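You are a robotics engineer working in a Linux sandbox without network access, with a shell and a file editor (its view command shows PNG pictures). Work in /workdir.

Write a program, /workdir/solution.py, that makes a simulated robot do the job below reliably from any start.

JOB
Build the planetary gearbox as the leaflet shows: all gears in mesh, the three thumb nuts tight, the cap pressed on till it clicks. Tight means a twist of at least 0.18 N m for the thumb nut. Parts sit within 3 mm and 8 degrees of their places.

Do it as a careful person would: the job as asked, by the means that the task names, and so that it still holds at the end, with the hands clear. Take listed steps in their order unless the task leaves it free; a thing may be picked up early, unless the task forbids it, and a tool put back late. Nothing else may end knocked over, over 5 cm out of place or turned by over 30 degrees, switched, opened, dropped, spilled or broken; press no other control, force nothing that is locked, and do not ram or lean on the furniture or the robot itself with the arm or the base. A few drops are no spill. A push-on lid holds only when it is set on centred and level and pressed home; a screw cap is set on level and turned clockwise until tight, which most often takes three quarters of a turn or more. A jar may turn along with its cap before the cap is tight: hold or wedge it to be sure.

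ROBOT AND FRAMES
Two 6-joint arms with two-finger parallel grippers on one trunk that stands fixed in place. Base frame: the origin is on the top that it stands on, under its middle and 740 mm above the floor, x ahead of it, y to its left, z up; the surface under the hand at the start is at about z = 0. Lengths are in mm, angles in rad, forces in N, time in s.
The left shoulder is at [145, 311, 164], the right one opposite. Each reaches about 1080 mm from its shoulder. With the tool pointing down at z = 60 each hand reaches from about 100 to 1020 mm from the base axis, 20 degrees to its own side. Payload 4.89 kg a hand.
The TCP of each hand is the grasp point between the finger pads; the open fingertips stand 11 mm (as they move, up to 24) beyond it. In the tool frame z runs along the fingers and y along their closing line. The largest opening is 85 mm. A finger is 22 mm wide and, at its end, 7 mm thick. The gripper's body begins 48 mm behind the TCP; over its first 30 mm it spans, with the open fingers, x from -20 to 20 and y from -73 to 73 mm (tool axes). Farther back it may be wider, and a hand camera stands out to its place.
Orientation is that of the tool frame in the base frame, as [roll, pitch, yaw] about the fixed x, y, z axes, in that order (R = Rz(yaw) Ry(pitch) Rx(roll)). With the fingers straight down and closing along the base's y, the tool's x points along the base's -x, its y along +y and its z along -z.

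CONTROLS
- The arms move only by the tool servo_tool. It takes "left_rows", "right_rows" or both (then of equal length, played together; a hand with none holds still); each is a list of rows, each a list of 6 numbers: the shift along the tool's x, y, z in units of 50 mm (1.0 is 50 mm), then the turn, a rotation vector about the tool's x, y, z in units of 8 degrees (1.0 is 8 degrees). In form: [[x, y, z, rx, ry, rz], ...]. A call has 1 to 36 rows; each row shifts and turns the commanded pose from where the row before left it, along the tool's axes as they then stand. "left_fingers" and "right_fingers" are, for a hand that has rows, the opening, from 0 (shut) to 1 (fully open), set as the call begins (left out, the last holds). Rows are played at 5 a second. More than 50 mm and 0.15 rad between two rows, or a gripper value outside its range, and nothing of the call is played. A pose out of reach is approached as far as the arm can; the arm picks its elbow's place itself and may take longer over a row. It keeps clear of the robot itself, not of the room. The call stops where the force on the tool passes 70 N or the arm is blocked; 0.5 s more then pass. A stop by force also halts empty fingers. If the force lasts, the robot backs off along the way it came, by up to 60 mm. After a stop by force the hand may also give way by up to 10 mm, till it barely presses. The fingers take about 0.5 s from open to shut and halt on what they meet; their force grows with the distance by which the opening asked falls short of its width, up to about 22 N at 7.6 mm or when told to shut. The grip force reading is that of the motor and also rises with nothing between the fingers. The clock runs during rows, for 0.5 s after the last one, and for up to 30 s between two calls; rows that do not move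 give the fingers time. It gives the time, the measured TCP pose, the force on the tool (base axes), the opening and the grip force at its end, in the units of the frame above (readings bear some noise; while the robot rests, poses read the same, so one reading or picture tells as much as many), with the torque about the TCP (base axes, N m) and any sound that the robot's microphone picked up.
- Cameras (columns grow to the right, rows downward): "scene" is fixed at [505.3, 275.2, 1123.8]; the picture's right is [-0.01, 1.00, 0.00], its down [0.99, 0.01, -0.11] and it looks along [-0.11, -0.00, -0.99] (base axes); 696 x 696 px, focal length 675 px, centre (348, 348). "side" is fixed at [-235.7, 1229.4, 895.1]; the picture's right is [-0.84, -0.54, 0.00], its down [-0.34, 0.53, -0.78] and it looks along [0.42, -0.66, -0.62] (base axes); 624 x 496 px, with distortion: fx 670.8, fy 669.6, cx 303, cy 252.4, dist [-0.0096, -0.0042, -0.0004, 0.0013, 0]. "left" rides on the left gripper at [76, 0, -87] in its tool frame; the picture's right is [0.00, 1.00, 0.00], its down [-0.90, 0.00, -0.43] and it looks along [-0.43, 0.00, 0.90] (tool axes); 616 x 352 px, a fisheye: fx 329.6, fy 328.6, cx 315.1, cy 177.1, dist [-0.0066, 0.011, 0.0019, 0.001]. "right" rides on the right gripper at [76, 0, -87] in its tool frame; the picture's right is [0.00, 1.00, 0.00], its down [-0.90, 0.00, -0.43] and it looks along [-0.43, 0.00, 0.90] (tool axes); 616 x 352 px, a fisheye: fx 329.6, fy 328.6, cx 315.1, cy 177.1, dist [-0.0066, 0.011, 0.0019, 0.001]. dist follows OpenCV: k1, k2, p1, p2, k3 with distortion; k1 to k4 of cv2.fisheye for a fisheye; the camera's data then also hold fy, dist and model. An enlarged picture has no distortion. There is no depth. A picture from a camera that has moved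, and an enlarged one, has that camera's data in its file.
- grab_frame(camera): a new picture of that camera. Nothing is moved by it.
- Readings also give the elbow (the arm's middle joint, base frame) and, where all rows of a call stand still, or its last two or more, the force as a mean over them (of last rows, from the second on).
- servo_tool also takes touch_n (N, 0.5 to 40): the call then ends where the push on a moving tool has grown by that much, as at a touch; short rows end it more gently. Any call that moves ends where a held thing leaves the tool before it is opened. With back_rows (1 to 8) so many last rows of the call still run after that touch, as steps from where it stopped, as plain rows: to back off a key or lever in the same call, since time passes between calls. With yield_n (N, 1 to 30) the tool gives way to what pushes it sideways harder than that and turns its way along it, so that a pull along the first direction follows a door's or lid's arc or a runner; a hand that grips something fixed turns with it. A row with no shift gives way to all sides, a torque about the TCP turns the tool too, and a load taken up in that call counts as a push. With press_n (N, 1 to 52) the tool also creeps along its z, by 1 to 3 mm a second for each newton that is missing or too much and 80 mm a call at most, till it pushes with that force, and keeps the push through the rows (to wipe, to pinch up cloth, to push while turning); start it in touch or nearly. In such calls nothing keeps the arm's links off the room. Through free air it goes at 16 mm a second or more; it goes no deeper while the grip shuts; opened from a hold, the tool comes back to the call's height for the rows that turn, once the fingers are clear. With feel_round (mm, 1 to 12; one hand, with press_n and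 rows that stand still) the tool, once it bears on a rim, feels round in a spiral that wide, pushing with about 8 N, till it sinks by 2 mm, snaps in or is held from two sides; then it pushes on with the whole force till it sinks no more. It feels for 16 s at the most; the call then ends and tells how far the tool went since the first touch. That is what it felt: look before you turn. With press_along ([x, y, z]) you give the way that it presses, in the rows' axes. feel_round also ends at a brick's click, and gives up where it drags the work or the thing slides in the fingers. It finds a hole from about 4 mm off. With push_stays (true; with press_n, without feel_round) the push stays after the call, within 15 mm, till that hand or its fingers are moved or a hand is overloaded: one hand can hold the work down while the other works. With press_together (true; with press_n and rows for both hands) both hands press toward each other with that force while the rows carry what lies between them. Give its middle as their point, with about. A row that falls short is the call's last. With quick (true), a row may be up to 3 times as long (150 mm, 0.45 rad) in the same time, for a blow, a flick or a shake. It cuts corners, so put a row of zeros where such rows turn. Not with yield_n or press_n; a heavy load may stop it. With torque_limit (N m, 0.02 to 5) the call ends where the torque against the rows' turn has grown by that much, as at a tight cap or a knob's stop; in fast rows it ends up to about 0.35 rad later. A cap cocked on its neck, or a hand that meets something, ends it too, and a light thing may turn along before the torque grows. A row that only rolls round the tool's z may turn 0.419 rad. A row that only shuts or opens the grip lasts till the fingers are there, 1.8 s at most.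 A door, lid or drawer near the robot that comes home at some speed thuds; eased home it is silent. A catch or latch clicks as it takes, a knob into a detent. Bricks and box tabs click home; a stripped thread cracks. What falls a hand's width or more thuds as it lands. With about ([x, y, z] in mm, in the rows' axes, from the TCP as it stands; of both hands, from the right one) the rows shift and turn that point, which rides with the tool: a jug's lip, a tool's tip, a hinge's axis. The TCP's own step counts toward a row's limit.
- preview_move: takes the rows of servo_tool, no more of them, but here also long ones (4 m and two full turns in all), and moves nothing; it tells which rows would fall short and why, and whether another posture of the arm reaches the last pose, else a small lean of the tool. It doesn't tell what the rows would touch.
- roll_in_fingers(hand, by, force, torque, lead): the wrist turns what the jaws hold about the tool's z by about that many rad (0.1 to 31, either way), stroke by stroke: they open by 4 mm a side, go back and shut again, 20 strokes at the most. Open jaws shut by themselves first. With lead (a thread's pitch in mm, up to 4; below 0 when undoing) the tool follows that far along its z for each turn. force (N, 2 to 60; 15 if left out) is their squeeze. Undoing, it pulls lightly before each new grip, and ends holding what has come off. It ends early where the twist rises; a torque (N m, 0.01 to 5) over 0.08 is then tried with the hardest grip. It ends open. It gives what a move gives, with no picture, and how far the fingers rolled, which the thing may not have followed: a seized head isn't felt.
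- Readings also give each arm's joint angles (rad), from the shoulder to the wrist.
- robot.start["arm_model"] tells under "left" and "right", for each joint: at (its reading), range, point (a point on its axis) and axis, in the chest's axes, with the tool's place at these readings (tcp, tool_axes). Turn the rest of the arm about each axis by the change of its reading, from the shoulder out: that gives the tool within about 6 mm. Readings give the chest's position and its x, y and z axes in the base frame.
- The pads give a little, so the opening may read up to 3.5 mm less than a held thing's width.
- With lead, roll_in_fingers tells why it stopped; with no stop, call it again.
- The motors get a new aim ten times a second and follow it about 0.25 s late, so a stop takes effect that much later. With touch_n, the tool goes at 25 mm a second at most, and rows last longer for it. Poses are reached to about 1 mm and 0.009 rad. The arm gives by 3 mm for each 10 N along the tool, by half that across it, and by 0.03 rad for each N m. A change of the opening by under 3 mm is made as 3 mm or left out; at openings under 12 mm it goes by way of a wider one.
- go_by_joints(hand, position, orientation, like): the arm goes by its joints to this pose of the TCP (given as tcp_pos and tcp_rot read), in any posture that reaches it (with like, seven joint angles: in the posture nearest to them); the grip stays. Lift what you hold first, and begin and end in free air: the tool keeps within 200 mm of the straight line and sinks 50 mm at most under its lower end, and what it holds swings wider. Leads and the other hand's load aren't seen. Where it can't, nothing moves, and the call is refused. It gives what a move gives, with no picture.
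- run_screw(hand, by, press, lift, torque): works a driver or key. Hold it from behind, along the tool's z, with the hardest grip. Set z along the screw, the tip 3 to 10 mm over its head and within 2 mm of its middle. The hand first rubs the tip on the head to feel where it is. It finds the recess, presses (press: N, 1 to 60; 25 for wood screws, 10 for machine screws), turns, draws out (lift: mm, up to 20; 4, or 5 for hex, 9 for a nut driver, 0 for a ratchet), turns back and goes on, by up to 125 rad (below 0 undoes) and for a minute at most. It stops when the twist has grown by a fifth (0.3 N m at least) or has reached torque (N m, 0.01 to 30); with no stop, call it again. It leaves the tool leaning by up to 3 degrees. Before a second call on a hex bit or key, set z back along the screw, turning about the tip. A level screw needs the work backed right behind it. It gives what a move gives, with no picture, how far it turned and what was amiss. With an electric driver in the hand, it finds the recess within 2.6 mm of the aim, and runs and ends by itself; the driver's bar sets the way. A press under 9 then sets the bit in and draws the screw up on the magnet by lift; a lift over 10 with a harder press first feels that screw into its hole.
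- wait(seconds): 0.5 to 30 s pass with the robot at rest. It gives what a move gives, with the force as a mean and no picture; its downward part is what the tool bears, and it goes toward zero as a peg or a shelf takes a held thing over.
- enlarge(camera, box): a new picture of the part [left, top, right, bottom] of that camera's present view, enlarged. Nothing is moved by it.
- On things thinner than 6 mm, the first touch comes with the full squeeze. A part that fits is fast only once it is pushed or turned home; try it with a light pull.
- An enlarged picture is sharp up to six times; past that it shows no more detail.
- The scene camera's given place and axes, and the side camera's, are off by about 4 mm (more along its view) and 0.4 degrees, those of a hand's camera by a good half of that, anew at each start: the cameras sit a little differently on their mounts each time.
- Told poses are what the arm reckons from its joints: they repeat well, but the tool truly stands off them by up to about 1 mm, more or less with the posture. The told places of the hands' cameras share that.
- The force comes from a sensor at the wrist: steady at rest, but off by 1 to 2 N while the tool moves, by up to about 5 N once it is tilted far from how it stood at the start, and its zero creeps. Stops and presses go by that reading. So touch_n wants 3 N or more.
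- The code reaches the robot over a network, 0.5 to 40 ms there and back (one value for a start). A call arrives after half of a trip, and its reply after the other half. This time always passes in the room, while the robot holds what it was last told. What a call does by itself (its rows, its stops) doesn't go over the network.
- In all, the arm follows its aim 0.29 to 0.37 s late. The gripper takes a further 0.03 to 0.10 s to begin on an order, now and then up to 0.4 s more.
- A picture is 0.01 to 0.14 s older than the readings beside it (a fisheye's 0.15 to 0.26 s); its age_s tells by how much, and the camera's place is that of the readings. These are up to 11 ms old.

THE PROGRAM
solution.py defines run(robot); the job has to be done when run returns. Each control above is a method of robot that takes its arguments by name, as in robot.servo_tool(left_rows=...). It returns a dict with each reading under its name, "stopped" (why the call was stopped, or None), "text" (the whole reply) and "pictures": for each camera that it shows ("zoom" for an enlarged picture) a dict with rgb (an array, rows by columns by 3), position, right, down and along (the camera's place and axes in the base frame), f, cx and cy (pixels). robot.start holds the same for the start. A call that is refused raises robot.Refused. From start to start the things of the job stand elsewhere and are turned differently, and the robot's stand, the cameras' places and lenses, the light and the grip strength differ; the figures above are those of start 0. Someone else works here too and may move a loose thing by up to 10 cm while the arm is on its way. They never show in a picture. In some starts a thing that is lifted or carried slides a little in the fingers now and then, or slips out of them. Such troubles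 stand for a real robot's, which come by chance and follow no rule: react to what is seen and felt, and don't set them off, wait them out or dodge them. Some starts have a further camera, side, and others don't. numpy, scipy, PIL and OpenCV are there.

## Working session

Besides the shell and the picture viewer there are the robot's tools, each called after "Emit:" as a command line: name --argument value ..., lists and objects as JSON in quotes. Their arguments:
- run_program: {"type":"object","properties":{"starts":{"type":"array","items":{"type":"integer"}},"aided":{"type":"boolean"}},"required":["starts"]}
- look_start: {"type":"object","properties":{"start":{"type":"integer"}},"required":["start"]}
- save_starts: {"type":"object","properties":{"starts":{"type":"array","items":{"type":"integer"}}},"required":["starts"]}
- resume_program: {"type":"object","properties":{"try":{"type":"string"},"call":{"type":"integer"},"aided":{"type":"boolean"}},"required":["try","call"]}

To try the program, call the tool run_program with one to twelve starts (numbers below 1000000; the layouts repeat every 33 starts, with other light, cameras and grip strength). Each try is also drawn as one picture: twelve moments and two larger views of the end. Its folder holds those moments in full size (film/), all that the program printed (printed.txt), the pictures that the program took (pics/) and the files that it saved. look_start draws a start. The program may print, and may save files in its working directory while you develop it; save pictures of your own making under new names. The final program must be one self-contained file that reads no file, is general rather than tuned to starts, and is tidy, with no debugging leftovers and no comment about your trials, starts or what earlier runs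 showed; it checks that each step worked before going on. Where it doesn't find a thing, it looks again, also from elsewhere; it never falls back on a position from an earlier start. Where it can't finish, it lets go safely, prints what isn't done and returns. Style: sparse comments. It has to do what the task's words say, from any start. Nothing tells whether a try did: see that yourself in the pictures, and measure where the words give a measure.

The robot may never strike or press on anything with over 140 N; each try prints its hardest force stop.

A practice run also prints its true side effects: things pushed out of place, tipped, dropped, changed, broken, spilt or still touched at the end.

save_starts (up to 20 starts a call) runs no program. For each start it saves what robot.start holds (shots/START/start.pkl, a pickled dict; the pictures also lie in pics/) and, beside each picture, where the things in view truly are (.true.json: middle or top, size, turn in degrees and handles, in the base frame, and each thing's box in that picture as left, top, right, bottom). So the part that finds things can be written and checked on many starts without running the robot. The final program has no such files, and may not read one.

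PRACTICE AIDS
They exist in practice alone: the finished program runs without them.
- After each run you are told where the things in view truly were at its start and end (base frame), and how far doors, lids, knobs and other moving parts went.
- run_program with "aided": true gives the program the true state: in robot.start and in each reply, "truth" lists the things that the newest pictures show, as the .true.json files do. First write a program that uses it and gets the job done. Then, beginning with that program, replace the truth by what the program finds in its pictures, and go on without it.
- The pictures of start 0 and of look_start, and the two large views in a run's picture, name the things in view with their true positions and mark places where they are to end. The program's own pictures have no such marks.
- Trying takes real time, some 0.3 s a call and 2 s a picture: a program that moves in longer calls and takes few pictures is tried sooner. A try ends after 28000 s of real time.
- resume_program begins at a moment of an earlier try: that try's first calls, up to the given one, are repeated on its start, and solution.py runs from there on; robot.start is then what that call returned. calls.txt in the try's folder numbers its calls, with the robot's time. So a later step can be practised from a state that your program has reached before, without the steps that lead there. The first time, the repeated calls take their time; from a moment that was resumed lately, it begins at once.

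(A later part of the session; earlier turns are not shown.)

```bash
cd /workdir && cat src/d_view.py src/e_reach.py
```

```text
# ---------------------------------------------------------------- pictures and pose fitting

OPPONENT = np.array([[0.45, 0.45, 0.45], [0.9, -0.9, 0.0], [0.5, 0.5, -1.0]], 'f4')


class View:
    """A pinhole picture with its camera's place and axes (rows: right, down, along)."""

    def __init__(self, picture, eye=None, axes=None):
        self.rgb = np.ascontiguousarray(picture['rgb'])
        self.eye = np.asarray(picture['position'] if eye is None else eye, float)
        self.axes = unit([picture[k] for k in ('right', 'down', 'along')]) if axes is None else axes
        self.f = picture['f']
        self.middle = np.array([picture['cx'], picture['cy']], float)
        self.screens, self.others, self.tool, self.wood = [], [], None, None

    def past(self, things, *meant):
        """From now on, the things other than those meant may hide what is looked for."""
        self.others = [thing for thing in things if thing not in meant and self.covers(thing.cloud, -20).any()]
        return self

    def smooth(self):
        return cv2.GaussianBlur(cv2.transform(self.rgb.astype('f4'), OPPONENT), (0, 0), 0.9)

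    def grain(self):
        return grain_of(cv2.GaussianBlur(self.smooth, (0, 0), 0.8))

    def hues(self):
        r, g, b = np.moveaxis(np.log(cv2.GaussianBlur(self.rgb.astype('f4'), (0, 0), 0.8) + 8), 2, 0)
        return np.dstack([r - g, g - b, g])

    def wood_hue(self):
        spots = np.mgrid[100:560:10, -600:600:10, 0:1].reshape(3, -1).T
        hues = sample(self.hues, self.project(spots[self.shows(spots)])[None])[0]
        return np.median(hues[hues[:, 1] >= np.percentile(hues[:, 1], 85) - 0.22], 0)

    def colours(self):
        """Masks of the colours, judged against the wood of the bench."""
        u, v, light = np.moveaxis(self.hues - self.wood, 2, 0)
        masks = {'yellow': (v > 0.4) & (u < 0.15) & (u > -0.35), 'orange': (v > 0.3) & (u > 0.22) & (v > 0.7 * u),
                 'green': (u < -0.45) & (v > -0.25), 'blue': (v < -0.62) & (u < 0),
                 'red': (u - 0.55 * v > 0.2) & (v < 0.7 * u)}
        plain = ~np.logical_or.reduce(list(masks.values()))
        dull = plain & ((v < -0.2) | (light < -0.8))
        grey = (dull | plain & (v + 0.25 * light < -0.24)) & (light < -0.15)
        return {**masks, 'dull': dull, 'grey': grey, 'white': dull & (light > -0.3), 'wood': plain & ~dull}

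    def share(self, colour, P):
        """How many of the points in view have this colour."""
        P = P[self.shows(P)]
        return float(self.mask_at(self.colours[colour], P).mean()) if len(P) else 0.0

    def mask_at(self, mask, P):
        u, v = np.moveaxis(self.project(P).clip(0, np.array(mask.shape[::-1]) - 1).astype(int), -1, 0)
        return mask[v, u]

    def project(self, P):
        d = (np.asarray(P, float) - self.eye) @ self.axes.T
        return self.middle + self.f * d[..., :2] / np.maximum(d[..., 2:], 1.0)

    def on_plane(self, uv, z):
        d = (np.asarray(uv, float) - self.middle) / self.f @ self.axes[:2] + self.axes[2]
        return self.eye + d * (z - self.eye[2]) / d[..., 2:]

    def scale(self, P):
        return self.f / max((P - self.eye) @ self.axes[2], 1.0)

    def covers(self, P, border=4):
        uv = self.project(P)
        return ((uv > border) & (uv < np.array(self.rgb.shape[1::-1]) - border)).all(-1)

    def shows(self, P):
        seen = self.covers(P)
        for screen in self.screens + [thing.hides for thing in self.others]:
            seen[seen] = ~screen(P[seen], self.eye)
        return seen

    def edges(self, shape, T):
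        P, along = shape.edges(apply(inverse(T), self.eye))
        seen = self.shows(apply(T, P))
        return P[seen], along[seen]

    def trace(self, T, P, along):
        uv = self.project(apply(T, P))
        return uv, unit(self.project(apply(T, P + 0.05 * along)) - uv)[:, ::-1] * [1, -1]

    def snap(self, uv, normal, reach):
        """Offset along each normal to the likeliest edge in the picture, and that edge's contrast."""
        steps = np.arange(-np.ceil(reach) - 1.5, np.ceil(reach) + 1.6, 0.5)
        line = uv[:, None] + steps[:, None] * normal[:, None]
        beside = (normal[:, ::-1] * [1, -1])[:, None]
        colour = sum(sample(self.smooth, line + k * beside) for k in (-1.5, 0, 1.5)) / 3
        slope = np.linalg.norm(colour[:, 2:] - colour[:, :-2], axis=2)
        a, b, c, steps = slope[:, :-2], slope[:, 1:-1], slope[:, 2:], steps[2:-2]
        merit = np.where((b > a) & (b >= c), np.sqrt(b) * np.exp(-0.7 * (steps / reach) ** 2), 0)
        pick = np.arange(len(uv)), merit.argmax(1)
        a, b, c = a[pick], b[pick], c[pick]
        offset = steps[pick[1]] + np.clip(0.25 * (a - c) / (a - 2 * b + c - 1e-6), -0.5, 0.5)
        return offset, np.where(merit[pick] > 0, b, 0)


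def sample(image, uv):
    uv = (uv - 0.5).astype('f4')
    return cv2.remap(image, uv[..., 0], uv[..., 1], cv2.INTER_LINEAR, borderMode=cv2.BORDER_REPLICATE)


def fit(shape, view, T, spread, axes=np.eye(3), reaches=(1.6, 1.0, 0.6, 0.4, 0.3), prior=None, pivot=(0, 0, 0)):
    """Moves a pose until the shape's edges lie on the picture's; gives it and the share of edges that do.

    spread tells how far the pose may be from prior: mm along the axes, then degrees about them.
    """
    prior = T if prior is None else prior
    spread = np.asarray(spread, float) * [1, 1, 1, DEG, DEG, DEG]
    for step, reach in enumerate(reaches):
        if step in (0, len(reaches) - 2):
            P, along = view.edges(shape, T)
        if len(P) < 12:
            return T, 0.0
        centre = apply(T, pivot)
        scale = view.scale(centre)
        pixels = max(reach * scale, 1.2 + 2.5 * reach)
        uv, normal = view.trace(T, P, along)
        offset, contrast = view.snap(uv, normal, pixels)
        strength = contrast ** 2 / (contrast ** 2 + 6)
        weight = strength / (1 + (2.5 * offset / pixels) ** 2) * 60 / len(P) / max(0.1 * scale, 0.5) ** 2
        world = apply(T, P)
        slant = ((uv - view.middle) * normal).sum(1, keepdims=True) / view.f
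        pull = (normal @ view.axes[:2] - slant * view.axes[2]) * view.f / ((world - view.eye) @ view.axes[2:].T)
        J = np.hstack([pull @ axes, np.cross(world - centre, pull) @ axes]) * spread
        away = np.r_[(centre - apply(prior, pivot)) @ axes, rotvec(T[:3, :3] @ prior[:3, :3].T) @ axes]
        away = np.divide(away, spread, out=np.zeros(6), where=spread > 0)
        change = spread * np.linalg.solve(J.T @ (J * weight[:, None]) + np.eye(6), J.T @ (weight * offset) - away)
        T = shifted(turned_about(T, centre, axes @ change[3:]), axes @ change[:3])
    return T, agreement(view, *view.trace(T, P, along), max(0.3 * scale, 1.0))


def agreement(view, uv, normal, slack):
    """From 0 for chance to 1 where a clear edge runs the right way through every point."""
    spots = uv[:, None] + np.linspace(-slack, slack, 3)[:, None] * normal[:, None]
    return float((sample(view.grain, spots).mean(1) * doubled(normal)).sum(1).mean())


def doubled(normal):
    return np.stack([normal[:, 0] ** 2 - normal[:, 1] ** 2, 2 * normal[:, 0] * normal[:, 1]], 1)


def grain_of(image):
    """The direction of the edges at each pixel, as a vector of twice the angle that fades with contrast."""
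    gx, gy = (cv2.Sobel(image, cv2.CV_32F, *d, scale=1 / 4) for d in ((1, 0), (0, 1)))
    xx, yy, xy = (gx * gx).sum(2), (gy * gy).sum(2), (gx * gy).sum(2)
    return np.dstack([xx - yy, 2 * xy]) / (xx + yy + 1.5 * np.median(xx + yy) + 2)[..., None]


def search(shape, view, poses, span, coloured=True, pixels_per_mm=None, taken=()):
    """Slides each pose level by up to span; gives the best match of each, best first, as (score, pose)."""
    scale = view.scale(poses[0][:3, 3])
    shrink = min(1.0, (pixels_per_mm or 6.5 / np.sqrt(shape.radius)) / scale)

    def small(image):
        return cv2.resize(image.astype('f4'), None, fx=shrink, fy=shrink, interpolation=cv2.INTER_AREA)
    marks = shape.marks if coloured else []
    layers = np.dstack([grain_of(small(view.smooth)), *(small(view.colours[colour]) for colour, _ in marks)])
    slide, half = int(span * scale * shrink) + 1, int(np.hypot(shape.radius, shape.height) * scale * shrink * 1.2)
    layers, found = cv2.GaussianBlur(layers, (0, 0), 0.6), []
    for T in poses:
        P, along = view.edges(shape, T)
        centre = apply(T, UP * shape.height / 2)
        corner = np.floor(view.project(centre) * shrink).astype(int) - half
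        template = np.zeros((2 * half + 1, 2 * half + 1, layers.shape[2]), 'f4')

        def stamp(uv, layer, values):
            u, v = (np.floor(uv * shrink).astype(int) - corner).clip(0, 2 * half).T
            np.add.at(template[..., layer], (v, u), values)
        uv, normal = view.trace(T, P, along)
        stamp(uv, slice(2), doubled(normal) / max(len(P), 20))
        for k, (_, spots) in enumerate(marks):
            stamp(view.project(apply(T, spots)), 2 + k, 0.3 / len(spots) / len(marks))
        window = cv2.warpAffine(layers, np.c_[np.eye(2), slide - corner], (2 * (half + slide) + 1,) * 2)
        response = cv2.matchTemplate(window, template, cv2.TM_CCORR)
        for point in taken:
            spot = (view.project(point) - view.project(centre)) * shrink + slide
            cv2.circle(response, np.rint(spot).astype(int), 4, -1, cv2.FILLED)
        _, score, _, at = cv2.minMaxLoc(response)
        moved = view.on_plane(view.project(centre) + (np.array(at) - slide) / shrink, centre[2])
        found.append((score, shifted(T, moved - centre)))
    return sorted(found, key=lambda result: -result[0])


def nearby_turns(shape, most):
    """Turns of a part about its axis, close enough together for a search."""
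    count = int(min(most, np.pi / (shape.fold or 99)) * 3 * np.sqrt(shape.radius) + 0.5)
    return [upright(yaw=k / 3 / np.sqrt(shape.radius)) for k in range(-count, count + 1)]


def match(shape, view, poses, span):
    """The pose near one of those given that fits best, and its score."""
    spin = 4 * bool(shape.fold or tilt_of(poses[0]) > 0.3)
    found = search(shape, view, [T @ turned for T in poses for turned in nearby_turns(shape, 0.4)], span)
    return max((fit(shape, view, T, (3, 3, 5, 3, 3, spin), reaches=(2, 1.6, 1, 0.6, 0.4, 0.3)) for _, T in found[:4]),
               key=lambda result: result[1])


# ---------------------------------------------------------------- where the arms can go

def tip_length(opening):
    return float(np.interp(opening, [0, 20, 40, 55, 70, 85], [23.7, 23.9, 22.4, 20.1, 16.4, 10.9]))


def hand_boxes(opening):
    """The gripper and its camera as boxes (low corner, high corner) in the tool frame; fingers first."""
    a, t = opening / 2, tip_length(opening)
    finger = [((-11, a, t - 38), (11, a + 7, t)), ((-7.5, a, t - 44), (7.5, a + 14, t - 6.5)),
              ((-13.5, a, t - 60), (13.5, a + 35, t - 44)), ((-19, 0.8 * a, t - 75), (19, 0.7 * a + 47, t - 58))]
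    mirrored = [((x0, -y1, z0), (x1, -y0, z1)) for (x0, y0, z0), (x1, y1, z1) in finger]
    knuckle = 64 + 0.22 * a
    return np.array([*finger, *mirrored, ((-20, -knuckle, -90), (20, knuckle, t - 73)),
                     ((-55, -25, -125), (0, 25, -83)), ((0, -25, -125), (98, 25, -83))], float)


def box_gap(poses, boxes, balls):
    """For each tool pose, the least distance of the boxes from the balls (x, y, z, radius)."""
    if not balls.size:
        return np.full(len(poses), 1e3)
    local = ((balls[..., :3] - poses[:, None, :3, 3]) @ poses[:, :3, :3]).astype('f4')
    least = np.inf
    for low, high in boxes.astype('f4'):
        x, y, z = np.moveaxis(np.maximum(low - local, local - high), -1, 0)
        outside = np.sqrt(x.clip(0) ** 2 + y.clip(0) ** 2 + z.clip(0) ** 2)
        least = np.minimum(least, outside + np.maximum(np.maximum(x, y), z).clip(None, 0))
    return (least - balls[..., 3]).min(1)


def ball_gap(a, b):
    if not b.size:
        return np.full(len(a), 1e3)
    p, q = a[..., :3], b[..., :3]
    square = (p * p).sum(-1)[..., None] + (q * q).sum(-1)[..., None, :] - 2 * p @ np.swapaxes(q, -1, -2)
    return (np.sqrt(square.clip(0)) - a[..., 3:] - b[..., None, :, 3]).min((1, 2))


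def capsule(a, b, radius, count):
    a, b = np.broadcast_arrays(np.asarray(a, float), b)
    centres = np.linspace(a, b, count, axis=-2)
    return np.concatenate([centres, np.full((*centres.shape[:-1], 1), radius)], -1)


MAST = np.vstack([capsule((0, 0, 0), (0, 0, 25), 56, 2), capsule((0, 0, 94), (-80, 0, 94), 28, 4),
                  capsule((-30, 0, 100), (-115, 0, 840), 25, 24), capsule((-120, -40, 850), (-120, 40, 850), 70, 2)])


class Posture:
    """The arm's links, as balls, for a batch of tool poses."""

    def __init__(self, foot, poses):
        side = -np.sign(foot[1])
        tool_x, tool_z, tcp = poses[:, :3, 0], poses[:, :3, 2], poses[:, :3, 3]
        wrist = tcp - 242 * tool_z
        offset = (wrist - foot).T
        self.heading = heading(offset) - side * np.arcsin(134 / np.hypot(*offset[:2]).clip(134))
        ahead, left = polar(1, self.heading), polar(1, self.heading + np.pi / 2)
        axis = unit(np.cross(tool_z, left))
        inward, hip, knee = side * left, foot + 164 * UP, wrist - 100 * axis
        out, rise = ((knee - hip) * ahead).sum(1), knee[:, 2] - hip[2]
        span = np.hypot(out, rise)
        lean = np.arctan2(out, rise) - np.arccos(((425 ** 2 - 392 ** 2 + span ** 2) / (850 * span)).clip(-1, 1))
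        elbow = hip + 425 * (ahead * np.sin(lean)[:, None] + UP * np.cos(lean)[:, None])
        self.roll = np.arctan2((np.cross(axis, tool_x) * tool_z).sum(1), -(axis * tool_x).sum(1))
        self.joint_room = np.minimum.reduce([812 - span, span - 122, (172 * DEG - abs(self.roll)) * 200,
                                             (0.97 - abs((tool_z * left).sum(1))) * 300, np.hypot(*offset[:2]) - 190,
                                             (130 * DEG - abs(self.heading)) * 200])
        self.upper = np.concatenate([
            capsule(foot + 0 * ahead, foot + 30 * UP, 76, 2), capsule(foot + 70 * UP + 0 * ahead, hip + 18 * UP, 73, 4),
            capsule(hip + 50 * inward, hip + 148 * inward, 72, 4),
            capsule(hip + 138 * inward, elbow + 138 * inward, 57, 11)], 1)
        self.middle = np.concatenate([
            capsule(elbow + 7 * inward, elbow + 158 * inward, 68, 5),
            capsule(elbow + 7 * inward, knee - 127 * inward, 42, 10)], 1)
        self.lower = np.concatenate([
            capsule(knee - 148 * inward, knee, 44, 6), capsule(knee - 20 * axis, wrist, 44, 5),
            capsule(wrist - 20 * tool_z, tcp - 115 * tool_z, 41, 6)], 1)
        self.balls = np.concatenate([self.upper, self.middle, self.lower], 1)
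        self.hand = capsule(tcp - 20 * tool_z, tcp - 90 * tool_z + 25 * tool_x, 80, 2)
        self.poses = poses

    def own_gap(self, boxes):
        return np.minimum(ball_gap(self.lower, self.upper) - 20, box_gap(self.poses, boxes, self.upper) - 7)

    def gap(self, boxes, balls):
        return np.minimum(ball_gap(self.balls[:, 6:], balls), box_gap(self.poses, boxes, balls))
```

```bash
cd /workdir && cat src/f_arm.py src/g_bench.py
```

```text
# ---------------------------------------------------------------- one arm

class Trouble(Exception):
    """A step did not work as planned."""


class NoWay(Trouble):
    """A move was given up before it began."""


class BadHold(Trouble):
    """The load has to be put down and taken anew."""


class Hopeless(Exception):
    """The job cannot be finished."""


def eased(count):
    t = np.arange(1, count + 1) / count
    return t - 0.6 * np.sin(2 * np.pi * t) / (2 * np.pi)


def straight(a, b, step=28.0, pace=eased):
    shift, spin = b[:3, 3] - a[:3, 3], rotvec(b[:3, :3] @ a[:3, :3].T)
    count = int(max(np.linalg.norm(shift) / step, np.linalg.norm(spin) / 0.09)) + 1
    return [frame(a[:3, 3] + t * shift, turn(t * spin) @ a[:3, :3]) for t in pace(count)]


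def even(count):
    return np.arange(1, count + 1) / count


def lean_of(T):
    """The shortest turn that takes a downward tool to the slant of T."""
    axis = np.cross(-UP, T[:3, 2])
    return unit(axis) * np.arctan2(np.linalg.norm(axis), -T[2, 2])


class Arm:
    def __init__(self, robot, name):
        self.robot, self.name, self.sounds = robot, name, ''
        self.foot = np.array(robot.start['arm_model'][name]['point'][0]) * [1, 1, 0]
        self.side = np.sign(self.foot[1])
        self.read(robot.start)
        self.goal, self.agreed, self.opening = self.pose, 3, 85.0
        self.lens = robot.start['pictures'][name]
        self.camera_place = apply(inverse(self.pose), self.lens['position'])
        self.camera_axes = View(self.lens).axes @ self.pose[:3, :3]
        self.mount, self.calibrated, self.wood = np.zeros(6), False, None
        self.load, self.hold, self.gripped, self.unloaded = None, np.eye(4), 0.0, 0.0

    def read(self, reply):
        def get(key):
            return reply[f'{self.name}_{key}']
        self.pose = frame(get('tcp_pos'), Rotation.from_euler('xyz', get('tcp_rot')).as_matrix())
        self.width, self.force, self.torque = get('width'), np.array(get('force')), np.array(get('ft_torque'))
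        self.text = reply['text']
        self.sounds += ''.join(line for line in self.text.splitlines() if line.startswith('heard'))
        self.stopped = reply['stopped'] or ('out of reach' if 'as far as the arm can' in self.text else None)

    def posture(self, poses=None):
        return Posture(self.foot, np.reshape(self.pose if poses is None else poses, (-1, 4, 4)))

    def lost_load(self):
        return self.load is not None and self.width < 2

    def boxes(self):
        """The room that the hand and its load take, in the tool frame."""
        boxes = hand_boxes(max(self.opening, self.width))
        if self.load:
            cloud = apply(self.hold, self.load.shape.cloud)
            boxes = np.vstack([boxes, [[cloud.min(0), cloud.max(0)]]])
        return boxes

    def rows(self, path):
        steps = [inverse(a) @ b for a, b in itertools.pairwise([self.goal, *path])]
        return {f'{self.name}_rows': [np.r_[s[:3, 3] / 50, rotvec(s) / (8 * DEG)].tolist() for s in steps]}

    def can_follow(self, path):
        reply = self.robot.preview_move(**self.rows(path[::-1][::len(path) // 36 + 1][::-1]))
        return 'fall short' not in reply['text']

    def play(self, path, opening=None, rest=0, **options):
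        """Follows the poses; tells whether it got to the end."""
        path = [*path, *[path[-1]] * rest]
        if opening is not None:
            self.opening = opening
            options[f'{self.name}_fingers'] = opening / 85
        for first in range(0, len(path), 36):
            part = path[first:first + 36]
            self.read(self.robot.servo_tool(**self.rows(part), **options))
            log('  play', self.name, len(part), options, self.pose[:3, 3], 'err', self.pose[:3, 3] - part[-1][:3, 3], 'F', self.force, 'w', self.width, self.stopped or '', extra(self.text))  # dev
            if self.stopped:
                self.goal = self.pose if 'now the measured' in self.text else self.nearest_on([self.goal, *part])
                break
            self.goal = part[-1]
        self.follow_reading()
        return not self.stopped

    def nearest_on(self, path):
        poses = [T for a, b in itertools.pairwise(path) for T in straight(a, b, 0.25, even)]
        return min(poses, key=lambda T: np.linalg.norm((T - self.pose) * [40, 40, 40, 1]))

    def follow_reading(self):
        """Rows count from the commanded pose, which is not told: estimate it from the readings."""
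        shift, spin = self.pose[:3, 3] - self.goal[:3, 3], rotvec(self.pose[:3, :3] @ self.goal[:3, :3].T)
        if np.linalg.norm(self.force) < 4:
            astray = np.linalg.norm(shift) > 3 or np.linalg.norm(spin) > 1.5 * DEG
            self.agreed = 1 if astray else min(self.agreed + 1, 8)
            self.goal = frame(self.goal[:3, 3] + shift / self.agreed, turn(spin / self.agreed) @ self.goal[:3, :3])
        if self.load:
            self.load.pose = self.pose @ self.hold

    def move(self, target, step=28.0, **options):
        return self.play(straight(self.goal, target, step, even if step < 10 else eased), **options)

    def press(self, path, force):
        """Follows the poses while the tool creeps along its axis so as to push with this force."""
        done = self.play(path, press_n=force)
        ahead, off = self.pose[:3, 2], (self.pose - self.goal)[:3, 3] - 0.3 * self.force
        self.goal, self.agreed = shifted(self.goal, ahead * (ahead @ off)), 1
        return done

    def sweep(self, a, b):
        """A straight move on which the last joint turns evenly, and so never crosses its end."""
        leans = lean_of(a), lean_of(b)
        yaws = np.array([yaw_of(turn(-lean) @ T[:3, :3]) for lean, T in zip(leans, (a, b))])
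        rolls = wrap(yaws - np.pi - self.posture([a, b]).heading)
        count = int(np.linalg.norm(b[:3, 3] - a[:3, 3]) / 30) + 1
        while True:
            t = np.r_[0, eased(count)]
            places = a[:3, 3] + np.outer(t, b[:3, 3] - a[:3, 3])
            slants = [frame(p, turn(leans[0] + k * (leans[1] - leans[0]))) for p, k in zip(places, t)]
            yaws = np.pi + self.posture(slants @ downward()).heading + rolls[0] + t * (rolls[1] - rolls[0])
            path = np.array([T @ downward(yaw=yaw) for T, yaw in zip(slants, yaws)])
            fastest = np.linalg.norm(np.diff(path[:, :3, :3], axis=0), axis=(1, 2)).max() / np.sqrt(2)
            if fastest < 0.145 or count > 150:
                return list(path[1:])
            count = int(count * fastest / 0.14) + 1

    def look(self, point, radius):
        """An enlarged picture of what lies within radius of the point."""
        ray = self.camera_axes @ (apply(inverse(self.pose), point) - self.camera_place)
        off_axis = np.arctan2(np.hypot(*ray[:2]), ray[2])
        half = self.lens['f'] * np.arctan(radius / np.linalg.norm(ray))
        middle = [self.lens['cx'], self.lens['cy']] + self.lens['f'] * off_axis * unit(ray[:2])
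        return self.picture(middle, half, 5.5 * ray[2])

    def look_round(self):
        return self.picture([self.lens['cx'], self.lens['cy'] - 110], 270)

    def picture(self, middle, half, longest_focus=np.inf):
        picture = enlarged(self.robot, self.name, middle, half)
        if picture['f'] > longest_focus:
            k = longest_focus / picture['f']
            picture = {**picture, **{key: k * picture[key] for key in ('f', 'cx', 'cy')},
                       'rgb': cv2.resize(picture['rgb'], None, fx=k, fy=k, interpolation=cv2.INTER_AREA)}
        tool = frame(self.pose[:3, 3], turn(rotvec(View(picture).axes.T @ self.camera_axes)))
        view = View(picture, *self.camera_at(tool, self.mount))
        view.screens.append(functools.partial(boxes_hide, hand_boxes(self.width)[:-1], inverse(tool)))
        self.wood = view.wood_hue() if self.wood is None else self.wood
        view.tool, view.wood = tool, self.wood
        return view

    def camera_at(self, tool, mount):
        return apply(tool, self.camera_place + mount[:3]), self.camera_axes @ turn(mount[3:] * DEG) @ tool[:3, :3].T


def enlarged(robot, camera, middle, half):
    rows, columns = robot.start['pictures'][camera]['rgb'].shape[:2]
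    half = np.clip(half + max(6 - middle[1], middle[1] + 6 - rows, 0) * 1.3, 10, columns / 2 - 1)
    u, v = np.clip(middle, [half + 1, 6], [columns - half - 1, rows - 6])
    tall = min(0.8 * half, v - 1, rows - v - 1)
    box = [float(side) for side in (u - half, v - tall, u + half, v + tall)]
    return robot.enlarge(camera=camera, box=box)['pictures']['zoom']


def boxes_hide(boxes, to_tool, P, eye):
    P, eye = apply(to_tool, P), apply(to_tool, eye)
    ray = (P - eye)[:, None]
    with np.errstate(divide='ignore', invalid='ignore'):
        a, b = (boxes[:, 0] - 0.8 - eye) / ray, (boxes[:, 1] + 0.8 - eye) / ray
    enter, leave = np.minimum(a, b).max(2), np.maximum(a, b).min(2)
    return ((enter < leave) & (enter > 0) & (enter < 1)).any(1)


# ---------------------------------------------------------------- finding things on the bench

# colour, least and greatest area, and the things that may look so from afar
PATCHES = [('blue', 5000, 32000, ['ring']), ('yellow', 400, 2400, ['planet']), ('orange', 350, 2200, ['sun']),
           ('green', 900, 4500, ['middle carrier']), ('red', 700, 4500, ['output carrier']),
           ('dull', 5000, 22000, ['base', 'lid']), ('red', 100, 900, ['bearing', 'crank']),
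           ('grey', 900, 5000, ['lid', 'holder']), ('grey', 300, 1300, ['nut', 'bearing']),
           ('white', 140, 650, ['cap'])]
# how a fallen part comes to rest: its tilt, and the side toward which it has tipped, in degrees
LYING = {'output carrier': [(55, 90), (105, 90)], 'middle carrier': [(68, 90), (52, 75), (52, 105)],
         'planet': [(90, 15), (137, 15), (180, 0)], 'sun': [(105, 15), (105, 45)], 'bearing': [(90, 0)],
         'nut': [(55, 22.5), (90, 22.5), (180, 0)], 'crank': [(91, 84), (91, 276)], 'cap': [(90, 0), (180, 0)]}


def outlines(mask, mode=cv2.RETR_EXTERNAL):
    return [c[:, 0] for c in cv2.findContours(mask.astype('u1'), mode, cv2.CHAIN_APPROX_NONE)[0] if len(c) > 7]


def patches(view):
    """Places on the bench that may show a part, as (point, radius, colour, names)."""
    for colour, least, most, names in PATCHES:
        height = 0.5 * min(SHAPES[names[0]].height, 80)
        for outline in outlines(view.colours[colour]):
            rim = view.on_plane(outline + 0.5 + 0.5 * unit(outline - outline.mean(0)), height)
            (x, y), radius = cv2.minEnclosingCircle(rim[:, :2].astype('f4'))
            point, area = np.array([x, y, height]), cv2.contourArea(rim[:, :2].astype('f4'))
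            compact = radius ** 2 < (2.3 if 'carrier' in names[0] else 1.3) * area
            if not (least < area < most and compact and view.shows(rim).all()):
                continue
            around = point + polar(radius + 10, np.arange(36) * 10 * DEG)
            if -110 < x < 800 and unit(view.eye - point)[2] > 0.62 and view.share('wood', around) > 0.45:
                yield point, radius, colour, names


def least_score(name):
    return 0.55 if name in ('bearing', 'nut', 'cap', 'holder') else 0.45


def resting_poses(shape, point, tilt, side):
    """A part on the bench at the point, tipped toward one of its sides, in every heading."""
    tipped = frame(R=turn(polar(tilt * DEG, (side + 90) * DEG)))
    P = apply(tipped, shape.points)
    tipped = shifted(tipped, -np.r_[P.mean(0)[:2], P[:, 2].min() * bool(tilt)])
    period = 2 * np.pi / (1 if tilt % 180 else shape.fold or np.inf)
    yaws = np.linspace(0, period, int(period * np.sqrt(shape.radius) * 2.2) + 1, endpoint=False)
    return [upright((*point[:2], 0), yaw) @ tipped for yaw in yaws]


def coloured(shape, view, T):
    return min(view.share(colour, apply(T, spots)) for colour, spots in shape.marks) > 0.3


def recognise(name, view, point, span, may_lie=False):
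    """The best pose of a part on the bench near the point, as (score, pose); the score is 0 where none fits."""
    shape, results = SHAPES[name], []
    for tilt, side in [(0, 0), *LYING.get(name, []) * may_lie]:
        for _, T in search(shape, view, resting_poses(shape, point, tilt, side), span)[:2]:
            _, T = search(shape, view, [T], 4)[0]
            T, score = fit(shape, view, T, (4, 4, 0.1, 3, 3, 5) if tilt else (4, 4, 0.1, 0, 0, 5 * bool(shape.fold)))
            results.append((score * coloured(shape, view, T) - 0.07 * bool(tilt), T))
    return max(results, key=lambda result: result[0])


def recognise_anyhow(name, view, point, span, things):
    """The best pose of a part near the point that may lie on other things in any way, as (score, pose)."""
    shape, twins = SHAPES[name], [thing.middle for thing in things if thing.name == name]
    middle, poses, results = UP * shape.height / 2, [], [(0.0, frame(point))]
    for tilt in np.arange(0, 0.9 if shape.radius > 60 else np.pi, 0.195):
        for side, spin in itertools.product(2 * np.pi * even(int(31 * np.sin(tilt)) + 1),
                                            np.arange(0, 2 * np.pi / (shape.fold or 99), 0.2)):
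            poses.append(frame(point, turn(polar(tilt, side))) @ upright(-middle, spin))
    matches = search(shape, view, poses, span, pixels_per_mm=17 / shape.size, taken=twins)
    for _, T in matches[:150]:
        ray, centre = unit(point - view.eye), apply(T, middle)
        T = turned_about(T, centre, np.cross(ray, unit(centre - view.eye)))
        for reaches in (shape.size * np.array([0.15, 0.12, 0.1, 0.08]), (1.6, 1, 0.6, 0.4, 0.3)):
            T, score = fit(shape, view, T, (8, 8, 30, 12, 12, 12), view.axes.T, reaches, pivot=middle)
        if all(np.linalg.norm(apply(T, middle) - twin) > shape.height * 0.7 for twin in twins):
            results.append((score * coloured(shape, view, T), T))
    return max(results, key=lambda result: result[0])


def square_with_board(pose, views, margin=0.0):
    """The base looks the same after a third of a turn, but the square board under it does not."""
    poses = [pose @ upright(yaw=k * 120 * DEG) for k in range(3)]
    scores = [sum(agreement(view, *view.trace(T, BOARD.points, BOARD.tangents), 1.5) for view in views) for T in poses]
    return poses[np.argmax(np.add(scores, [margin, 0, 0]))]


class Thing:
    def __init__(self, name, pose):
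        self.name, self.shape, self.size, self.pose = name, SHAPES[name], SHAPES[name].size, pose
        self.seat, self.pushed, self.fast = np.eye(4) if name == 'base' else None, False, False

    @property
    def fitted(self):
        return self.seat is not None

    @property
    def place(self):
        return self.pose[:3, 3]

    @property
    def middle(self):
        return apply(self.pose, UP * self.shape.height / 2)

    @property
    def cloud(self):
        return apply(self.pose, self.shape.cloud)

    def hides(self, P, eye):
        return self.shape.hides(apply(inverse(self.pose), P), apply(inverse(self.pose), eye))

    def explains(self, view, point, colour):
        if colour not in ('dull', 'grey', 'white', *dict(self.shape.marks)):
            return False
        hull = cv2.convexHull(view.project(self.cloud).astype('f4'))
        return cv2.pointPolygonTest(hull, view.project(point).tolist(), True) > -4 * view.scale(point)


class FixedCamera:
    def __init__(self, robot, name):
        self.robot, self.name, self.whole = robot, name, View(robot.start['pictures'][name])
        self.wood, self.offset = self.whole.wood_hue(), np.zeros(3)

    def align(self, things):
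        """Corrects the camera's place by a thing that a hand camera has found."""
        for thing in things:
            score, pose = recognise(thing.name, self.look(thing.middle, thing.size + 55), thing.middle, 45)
            if score > least_score(thing.name):
                self.offset = thing.place - pose[:3, 3]
                return

    def look(self, point, radius):
        return self.picture(self.whole.project(point - self.offset), radius * self.whole.scale(point))

    def look_round(self):
        return self.look(np.array([300.0, 0, 0]), 950)

    def picture(self, middle, half):
        view = View(enlarged(self.robot, self.name, middle, half))
        view.wood, view.eye = self.wood, view.eye + self.offset
        return view


class Clutter:
    """The room that stands and racks may fill: whatever no picture has seen through."""
    CELL = 14.0
    CORNER = np.array([-80.0, -1120.0, 0.0])

    def __init__(self, feet):
        self.filled, self.field = np.zeros((68, 161, 30), bool), None
        self.filled[15:, :, :21] = True
        for foot in feet:
            self.clear(foot, 100)

    def remove(self, free):
        cells = np.argwhere(self.filled)
        self.filled[tuple(cells[free(self.CORNER + self.CELL * cells)].T)] = False
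        self.field = None

    def carve(self, view):
        other = cv2.morphologyEx((~view.colours['wood']).astype('u1'), cv2.MORPH_OPEN, np.ones((2, 2)))
        other = cv2.dilate(other, cv2.getStructuringElement(cv2.MORPH_ELLIPSE, (int(view.f / 38) | 1,) * 2))
        cv2.fillPoly(other, [rim for rim in outlines(other == 0) if cv2.contourArea(rim) < 0.012 * other.size], 1)
        margin = cv2.distanceTransform(1 - other, cv2.DIST_L2, 3) / view.f
        self.remove(lambda P: view.covers(P) & (view.mask_at(margin, P) * ((P - view.eye) @ view.axes[2]) > 5))

    def clear(self, place, radius):
        self.remove(lambda P: np.hypot(*(P - place).T[:2]) < radius)

    def gap(self, P):
        if self.field is None:
            solid = self.filled.copy()
            solid[..., 0] = ndimage.binary_opening(solid[..., 0], np.ones((2, 2)))
            solid &= ndimage.binary_dilation(solid[..., 0], iterations=2)[..., None]
            for level in range(1, solid.shape[2]):
                solid[..., level] &= ndimage.maximum_filter(solid[..., level - 1], 3)
            self.field = self.CELL * np.where(solid, 1 - ndimage.distance_transform_edt(solid),
                                              ndimage.distance_transform_edt(~solid))
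        cells = np.moveaxis((P - self.CORNER) / self.CELL, -1, 0)
        return ndimage.map_coordinates(self.field, cells, order=1, mode='nearest')
```

```bash
cd /workdir && cat src/h_cell.py src/i_gearbox.py
```

```text
# ---------------------------------------------------------------- the work cell

KIT = {'base': 1, 'bearing': 2, 'output carrier': 1, 'middle carrier': 1, 'ring': 2, 'planet': 6, 'sun': 1,
       'lid': 1, 'nut': 3, 'crank': 1, 'cap': 1}
HIGH = 420
DETOURS = polar(np.array([[110], [260]]), np.arange(8) * np.pi / 4).reshape(-1, 3)
LOOKOUTS = [(690, 170, 300), (320, 140, 270), (430, 400, 270), (560, 520, 270)]
MORE_LOOKOUTS = [(320, 370, 180), (400, 720, 250), (160, 790, 270), (130, 110, 220), (640, 330, 300), (480, 0, 180)]


def squeeze(gap, wanted):
    """0 while there is room to spare, 1 at contact."""
    return np.clip(1 - gap / wanted, 0, None) ** 2


def as_balls(P):
    return np.c_[P, np.zeros(len(P))]


class Cell:
    """Both arms, the cameras and what is known of the bench."""

    def __init__(self, robot):
        self.robot = robot
        self.arms = [Arm(robot, 'left'), Arm(robot, 'right')]
        self.cameras = [FixedCamera(robot, name) for name in ('scene', 'side') if name in robot.start['pictures']]
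        self.things, self.strangers, self.last_seen, self.leeway = [], [], {}, 0.0
        self.clutter, self.surveyed = Clutter([arm.foot for arm in self.arms]), False

    def other(self, arm):
        return self.arms[arm is self.arms[0]]

    def named(self, name, fitted=None):
        return [thing for thing in self.things if thing.name == name and fitted in (None, thing.fitted)]

    def missing(self):
        return [name for name, count in KIT.items() if len(self.named(name)) < count]

    def lose(self, thing):
        self.things.remove(thing)
        self.last_seen[thing.name] = thing.middle

    def strain(self, arm, poses, boxes, wanted=15, spared=None, beside=None):
        """How near each pose comes to a limit or an obstacle; the other arm counts where it stands if beside."""
        posture, other = arm.posture(poses), self.other(arm).posture()
        robot = np.vstack([MAST, other.balls[0], other.hand[0]] if beside else [MAST, other.balls[0, :6]])
        total = squeeze(posture.joint_room, 20) + squeeze(posture.own_gap(boxes), 25)
        total += squeeze(posture.gap(boxes, robot) + 5, 30)
        poses, places = posture.poses, posture.poses[:, :3, 3]
        corners = np.array([corner for box in boxes for corner in itertools.product(*box.T)])
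        corners = corners @ poses[:, :3, :3].transpose(0, 2, 1) + places[:, None]
        links = posture.balls[:, 6:]
        total += squeeze(self.clutter.gap(corners).min(1) + 8, 40) + squeeze(corners[..., 2].min(1), 1)
        total += squeeze((self.clutter.gap(links[..., :3]) - links[..., 3]).min(1) + 12, 30)
        total += squeeze(self.clutter.gap(links[:, :5, :3] * [1, 1, 0]).min(1), 25)
        gaps = np.full(len(poses), 1e3)
        for thing in self.things:
            if thing is not spared and thing is not arm.load:
                near = np.linalg.norm(places - thing.middle, axis=1) < thing.size + 140
                gaps[near] = np.minimum(gaps[near], box_gap(poses[near], boxes, as_balls(thing.cloud)))
        tall = [thing.cloud[thing.cloud[:, 2] > 85] for thing in self.things if thing is not arm.load]
        tall = as_balls(np.vstack([np.zeros((0, 3)), *tall])[::2])
        total += squeeze(ball_gap(links[:, :4], tall) + 4, 15) + squeeze(ball_gap(posture.lower[:, :11], tall), 25)
        total += squeeze((links[..., 2] - links[..., 3]).min(1) - 30, 30)
        return total + squeeze(gaps, wanted)

    def route(self, arm, target, beside=False):
        """The cheapest way to the target, as (strain on the way, poses)."""
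        start, boxes = arm.goal, arm.boxes()
        at_ends = self.strain(arm, [start, target], boxes, beside=beside)

        def avoidable(path):
            far = np.linalg.norm(np.array(path)[:, None, :3, 3] - [start[:3, 3], target[:3, 3]], axis=2)
            unavoidable = (at_ends * np.clip(1.4 - far / 250, 0, 1)).max(1)
            return (self.strain(arm, path, boxes, beside=beside) - unavoidable).max().clip(0)

        def length(corners):
            return np.linalg.norm(np.diff(np.array(corners)[:, :3, 3], axis=0), axis=1).sum()
        level, leaning = max(start[2, 3], target[2, 3]), max(start[2, 2], target[2, 2]) > -0.98
        ways = [[start, target]]
        for z, backward in itertools.product({level, level + 50, max(level, 330), max(level, HIGH)}, {False, leaning}):
            a, b = (at_height(shifted(T, backward * (T[2, 3] - z) * T[:3, 2]), z) for T in (start, target))
            direct = arm.sweep(a, b)
            halfway = direct[len(direct) // 2]
            ways.append([start, a, b, target])
            wide = arm.foot + polar(560, (heading(a[:3, 3] - arm.foot) + heading(b[:3, 3] - arm.foot)) / 2, z)
            for shift in [wide - halfway[:3, 3], *DETOURS]:
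                via = shifted(halfway, shift)
                swing = np.diff(arm.posture([halfway, via]).heading)[0]
                ways.append([start, a, turned_about(via, via[:3, 3], UP * swing), b, target])
        best = (np.inf, np.inf, None)
        for corners in sorted(ways, key=length):
            if length(corners) / 1500 >= best[0]:
                break
            path = [T for a, b in itertools.pairwise(corners) if not np.allclose(a, b) for T in arm.sweep(a, b)]
            extra = avoidable(path or [target])
            best = min(best, (extra + length(corners) / 1500, extra, path or [target]), key=lambda way: way[0])
        return best[1:]

    def travel(self, arm, target, then=(), opening=None):
        """Goes to the target, with the other arm clear of the way and of the poses that follow."""
        if opening is not None:
            arm.opening = opening
        extra, path = self.route(arm, target)
        log('travel', arm.name, target[:3, 3], 'yaw', yaw_of(target) / DEG, 'extra', extra, len(path))  # dev
        if extra > 0.4 + self.leeway:
            raise NoWay(f'the {arm.name} arm has no clear way')
        self.make_room(arm, [*path[::2], target, *then])
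        if not arm.play(path, opening, rest=2) or np.linalg.norm(arm.pose[:3, 3] - target[:3, 3]) > 6:
            raise Trouble(f'the {arm.name} arm did not get there: {arm.stopped}')

    def make_room(self, arm, poses):
        other, work, boxes = self.other(arm), arm.posture(poses), arm.boxes()

        def crowding(pose):
            posture = other.posture(pose)
            return squeeze(work.gap(boxes, np.vstack([posture.balls[0, 6:], posture.hand[0]])).min() + 5, 40)
        best = (crowding(other.goal), None)
        if best[0] < 0.1:
            return
        roll = wrap(yaw_of(other.goal) - other.posture().heading[0] - np.pi).clip(-1.6, 1.6)
        parks = []
        for r, bearing in itertools.product((470, 600), other.side * np.radians(np.arange(-30, 120, 12))):
            place = other.foot + polar(r, bearing, 390)
            park = downward(place, other.posture(downward(place)).heading[0] + np.pi + roll)
            cost = crowding(park) + self.strain(other, park, other.boxes())[0]
            parks.append((cost + 0.05 * abs(other.side * bearing - 0.3), park))
        for cost, park in sorted(parks, key=lambda choice: choice[0])[:8]:
            if cost < best[0]:
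                extra, path = self.route(other, park, beside=True)
                best = min(best, (cost + 2 * extra, path), key=lambda choice: choice[0])
        log('park', other.name, best[0], None if best[1] is None else best[1][-1][:3, 3])  # dev
        if best[0] > 0.6 + self.leeway:
            raise NoWay(f'the {other.name} arm cannot make room')
        if best[1] and not other.play(best[1]):
            raise Trouble(f'the {other.name} arm could not make room: {other.stopped}')

    def scan(self, camera):
        """Takes a wide picture and brings the list of things up to date with it."""
        view = camera.look_round()
        keep('wide ' + camera.name, view)  # dev
        self.clutter.carve(view)
        for thing in [t for t in self.things if not t.fitted and t not in [arm.load for arm in self.arms]]:
            if camera in self.arms and view.covers(thing.cloud).all() and view.share('wood', thing.cloud) > 0.9:
                log('gone', thing.name, thing.place)  # dev
                self.lose(thing)
                self.examine(camera, thing.middle, thing.size, [thing.name])
        for point, radius, colour, names in patches(view):
            tried = sum(flat_gap(point, place) < 20 and names == guess for place, guess in self.strangers)
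            if tried < 2 and not any(thing.explains(view, point, colour) for thing in self.things):
                self.examine(camera, point, radius, names)

    def examine(self, camera, point, radius, names):
        size = max(SHAPES[name].radius for name in names)
        view = camera.look(point, max(radius, size) * 1.15 + 14)
        results = [(*recognise(name, view, point, 8 + radius / 2, self.surveyed and name in self.missing()), name)
                   for name in names]
        score, pose, name = max(results, key=lambda result: result[0])
        log('examine', keep('examine', view, point=point, radius=radius, names=names, pose=pose, kind=name), camera.name, point, [(r[2], round(r[0], 2)) for r in results], pose[:3, 3], yaw_of(pose) / DEG)  # dev
        if score < least_score(name):
            self.strangers.append((point, names))
        elif all(flat_gap(twin.place, pose[:3, 3]) > twin.shape.radius + 10 for twin in self.named(name)):
            self.things.append(Thing(name, pose))
            self.clutter.clear(self.things[-1].middle, self.things[-1].size + 18)

    def survey(self):
        for arm in self.arms:
            arm.move(at_height(arm.goal, HIGH))
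        for arm in sorted(self.arms, key=lambda arm: -arm.side * arm.pose[1, 3]):
            arm.play(arm.sweep(arm.goal, self.lookout(arm, *LOOKOUTS[-1])))
        for arm in self.arms:
            for spot in LOOKOUTS:
                arm.play(arm.sweep(arm.goal, self.lookout(arm, *spot)), rest=2)
                self.scan(arm)
        for camera in self.cameras:
            camera.align(self.named('base') + self.named('ring') + self.named('middle carrier') + self.named('sun'))
        self.scan(self.cameras[0])
        self.surveyed = True
        self.look_beyond()
        self.hunt(lambda: not self.missing())

    @staticmethod
    def lookout(arm, x, y, yaw):
        return downward((x, arm.side * y, HIGH), arm.side * yaw * DEG)

    def hunt(self, found):
        """Looks from one place after another until found() holds."""
        for spot, arm in itertools.product(MORE_LOOKOUTS + LOOKOUTS, self.arms):
            self.strangers.clear()
            for camera in self.cameras:
                if not found():
                    self.scan(camera)
            if found():
                return
            if self.visit(arm, self.lookout(arm, *spot)):
                self.scan(arm)

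    def visit(self, arm, target):
        """Goes to the target if that is easy; tells whether it did."""
        if self.strain(arm, target, arm.boxes())[0] < 0.3:
            with contextlib.suppress(NoWay):
                self.travel(arm, target)
                return True
        return False

    def look_beyond(self):
        """Looks from outside at the room that is needed and not yet known to be free."""
        def look_from(arm, pose):
            if self.visit(arm, pose):
                view = arm.look_round()
                keep('wide beyond', view)  # dev
                self.clutter.carve(view)
        for arm, spot in itertools.product(self.arms, MORE_LOOKOUTS[:2]):
            look_from(arm, self.lookout(arm, *spot))
        sides = np.arange(12) * 30 * DEG
        for thing in sorted(self.things, key=lambda thing: self.clutter.gap(thing.place[None])[0]):
            gaps = self.clutter.gap(thing.place + polar(70, sides, 200))
            if gaps.min() < 10:
                side = sides[gaps.argmin()]
                look_from(self.arms[int(thing.place[1] < 0)], downward(thing.place + polar(190, side, HIGH), side + np.pi))

    def calibrate(self, arm):
        """Finds how the hand camera sits on its mount by looking at the base from several sides."""
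        base = self.named('base')[0]
        keys = np.vstack([polar(50, np.arange(9) * 40 * DEG, 45), polar(60, POSTS, 108)])
        ahead, sights = arm.posture(downward(base.place)).heading[0], []
        for roll, z, lean in [(-140, 160, (0, 0)), (-90, 170, (20, 0)), (-45, 240, (0, 0)), (0, 170, (0, 18)),
                              (45, 170, (-20, 0)), (90, 170, (0, -12)), (140, 160, (0, 0))]:
            pose = downward((*base.place[:2], z), ahead + np.pi - arm.side * roll * DEG)
            pose = turned_about(pose, base.middle + 30 * UP, pose[:3, :2] @ np.radians(lean))
            pose = min((pose, shifted(pose, 70 * UP)), key=lambda T: self.strain(arm, T, arm.boxes())[0].round(1))
            if self.strain(arm, pose, arm.boxes())[0] > 0.4:
                continue
            self.travel(arm, pose, opening=85)
            view = arm.look(base.middle + 10 * UP, 88)
            _, T = search(base.shape, view, [base.pose @ upright(yaw=k * 2 * DEG) for k in range(-2, 3)], 20)[0]
            T, score = fit(base.shape, view, T, (4, 4, 4, 0.6, 0.6, 2), reaches=(2.5, 1.6, 1, 0.6, 0.4, 0.3))
            log('calib', keep('calib', view, pose=T, kind='base'), score, T[:3, 3], rotvec(T) / DEG)  # dev
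            if score > 0.3:
                sights.append((view, view.project(apply(T, keys))))
        if len(sights) < 3:
            self.things.remove(base)
            raise Trouble('the base is not where it was seen')

        def errors(x):
            for view, _ in sights:
                view.eye, view.axes = arm.camera_at(view.tool, x[:6])
            points = apply(upright(x[6:9], x[9]), keys)
            misses = [(view.project(points) - uv).ravel() / view.scale(base.middle) for view, uv in sights]
            return np.r_[np.concatenate(misses) / 0.3, x[:3] / 3, x[3:6] / 0.3, x[8] / 0.4]
        solved = least_squares(errors, np.r_[arm.mount, base.place, yaw_of(base.pose)], loss='soft_l1')
        arm.mount, arm.calibrated = solved.x[:6], True
        base.pose = square_with_board(upright(solved.x[6:9], solved.x[9]), [view for view, _ in sights])
        log('mount', arm.name, solved.x, solved.x[9] / DEG, 'rms', 0.3 * solved.fun[:-7].reshape(len(sights), -1).std(1))  # dev


# ---------------------------------------------------------------- the gearbox as built so far

HOUSING = ('base', 'bearing', 'ring', 'lid')
SEATED = 2.5


class Gearbox:
    """The fitted parts. Its housing is matched to pictures as one shape."""
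    radius, height, marks = 70, 109, []

    def __init__(self, cell):
        self.cell, self.parts, self.lost = cell, cell.named('base')[:1], False

    @property
    def pose(self):
        return self.parts[0].pose

    def move_to(self, pose):
        for part in self.parts:
            part.pose = pose @ part.seat

    def place_of(self, step):
        return apply(self.last(step.host).pose, step.at)

    def misfit(self, part, step):
        """How far the part is from being seated; a planet may have turned aside with its carrier."""
        place = self.place_of(step)
        above = (part.cloud - part.shape.cloud)[:, 2].mean() - place[2]
        aside = flat_gap(part.place, place) / (3 if part.name == 'planet' else 1.2)
        return max(above, aside, tilt_of(part.pose) * SEATED / (8 * DEG))

    def add(self, part, step):
        place = part.place if step.name == 'planet' else self.place_of(step)
        part.pose = upright((*place[:2], self.place_of(step)[2]), yaw_of(part.pose))
        part.seat = inverse(self.pose) @ part.pose
        self.parts.append(part)

    def last(self, *names):
        return [part for part in self.parts if part.name in names][-1]

    def housing(self):
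        return [part for part in self.parts if part.name in HOUSING]

    def edges(self, eye):
        points, tangents = [], []
        for part in self.housing():
            P, along = part.shape.edges(apply(inverse(part.seat), eye))
            for other in self.housing():
                if other is not part:
                    seen = ~other.hides(apply(part.pose, P), apply(self.pose, eye))
                    P, along = P[seen], along[seen]
            points.append(apply(part.seat, P))
            tangents.append(along @ part.seat[:3, :3].T)
        return np.vstack(points), np.vstack(tangents)

    def locate(self, arm):
        """Measures where the gearbox stands, and gives the picture."""
        near, wide = (84, [(10, 6)]), (210, [(120, 60), (35, 60), (10, 6)])
        for radius, stages in (near, wide, near):
            view = arm.look(apply(self.pose, 70 * UP), radius).past(self.cell.things, *self.housing())
            T = level = at_height(self.pose, 0)
            for span, most in stages:
                _, T = search(self, view, [T @ upright(yaw=a * DEG) for a in range(-most, most + 1, 3)], span)[0]
            T, score = max((fit(self, view, T, (2, 2, 0.4, 0, 0, 1.5), pivot=70 * UP) for T in (level, T)),
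                           key=lambda result: result[1])
            log('gearbox', keep('gearbox', view, things=[(t.name, t.pose) for t in self.cell.things], pose=T), score, T[:3, 3], yaw_of(T) / DEG, 'moved', T[:3, 3] - self.pose[:3, 3])  # dev
            self.lost = score < 0.42
            if not self.lost and len(stages) == 1:
                self.move_to(T)
                return view
            if not self.lost:
                self.move_to(square_with_board(T, [view], 0.13))
        raise Trouble('the gearbox is not where it was')

    def follow_carrier(self, view, ratios, step=0.5 * DEG):
        """Finds how far a carrier has turned; ratios tells how fast it and its planets spin on top of that."""
        def seat(part, angle):
            return upright(yaw=angle) @ part.seat @ upright(yaw=ratios[part] * angle)
        for angles in (step * np.arange(-120, 121), step * np.arange(-8, 8.1, 0.5)):
            edges = {part: view.past(self.cell.things, part).edges(part.shape, part.pose) for part in ratios}
            edges = {part: seen for part, seen in edges.items() if len(seen[0])}
            scores = np.array([sum(len(P) * agreement(view, *view.trace(self.pose @ seat(part, a), P, along), 1)
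                                   for part, (P, along) in edges.items()) for a in angles], float)
            peak = (abs(angles - angles[scores.argmax()]) < 6 * step) * (scores - 0.8 * scores.max()).clip(1e-9)
            angle = np.average(angles, weights=peak) if edges else 0.0
            log('  turn', [p.name for p in ratios][0], angle / DEG, scores.max() / (1e-9 + sum(len(e[0]) for e in edges.values())), sum(len(e[0]) for e in edges.values()))  # dev
            for part in ratios:
                part.seat = seat(part, angle)
            self.move_to(self.pose)

    def follow_hexagon(self, view, sun):
        """Finds how the hexagon on the sun's shaft is turned."""
        view, angles = view.past(self.cell.things, sun), np.arange(-30, 30, 2) * DEG
        centred, _ = fit(sun.shape, view, sun.pose, (0.4, 0.4, 0.4, 0, 0, 0), reaches=(0.8, 0.5, 0.3))
        poses = [centred @ upright(yaw=angle) for angle in angles]
        scores = np.array([agreement(view, *view.trace(T, *view.edges(sun.shape, T)), 1) for T in poses])
        weights = (scores - np.median(scores)).clip(0) ** 2
        log('  hexagon', np.angle(weights @ np.exp(6j * angles)) / 6 / DEG, np.ptp(scores))  # dev
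        sun.seat = sun.seat @ upright(yaw=np.angle(weights @ np.exp(6j * angles)) / 6)
        self.move_to(self.pose)

    def measure(self, arm, host):
        """Looks at the gearbox and gives the true pose of the part that takes the next one."""
        view = self.locate(arm)
        if host.name in HOUSING:
            return host.pose
        riders = self.parts[self.parts.index(host):]
        if host.name != 'sun':
            self.follow_carrier(view, {host: 0, **{part: -3 for part in riders if part.name == 'planet'}})
        elif riders[-1].name != 'crank':
            self.follow_hexagon(view, host)
        T, score = fit(host.shape, view.past(self.cell.things, host), host.pose, (0.4, 0.4, 0.1, 0, 0, 0.3),
                       reaches=(0.8, 0.5, 0.3))
        log('  host', host.name, score, T[:3, 3] - host.place, wrap(yaw_of(T) - yaw_of(host.pose)) / DEG, 'c', yaw_of(host.seat) / DEG)  # dev
        return T

    def seats(self, step, host_pose=None):
        """The poses in which the part fits, and for each how far it is from the one that the leaflet shows."""
        host = self.last(step.host)
        turned = yaw_of(host.seat)
        yaw, period = {'planet': (15 * DEG - 2 * turned, 30), 'middle carrier': (4 * turned, 30),
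                       'sun': (4 * turned, 30), 'crank': (turned, 60), 'output carrier': (0, 120),
                       'ring': (0, 120), 'lid': (0, 120)}.get(step.name, (0, 15))
        yaws, fold = yaw + np.radians(np.arange(0, 360, period)), SHAPES[step.name].fold
        unlike = abs(wrap(yaws, 2 * np.pi / fold)).clip(0, 0.5) if 0 < fold <= 6 else 0 * yaws
        place = apply(host.pose if host_pose is None else host_pose, step.at)
        return np.array([upright(place, yaw_of(self.pose) + a) for a in yaws]), unlike - unlike.min()
```

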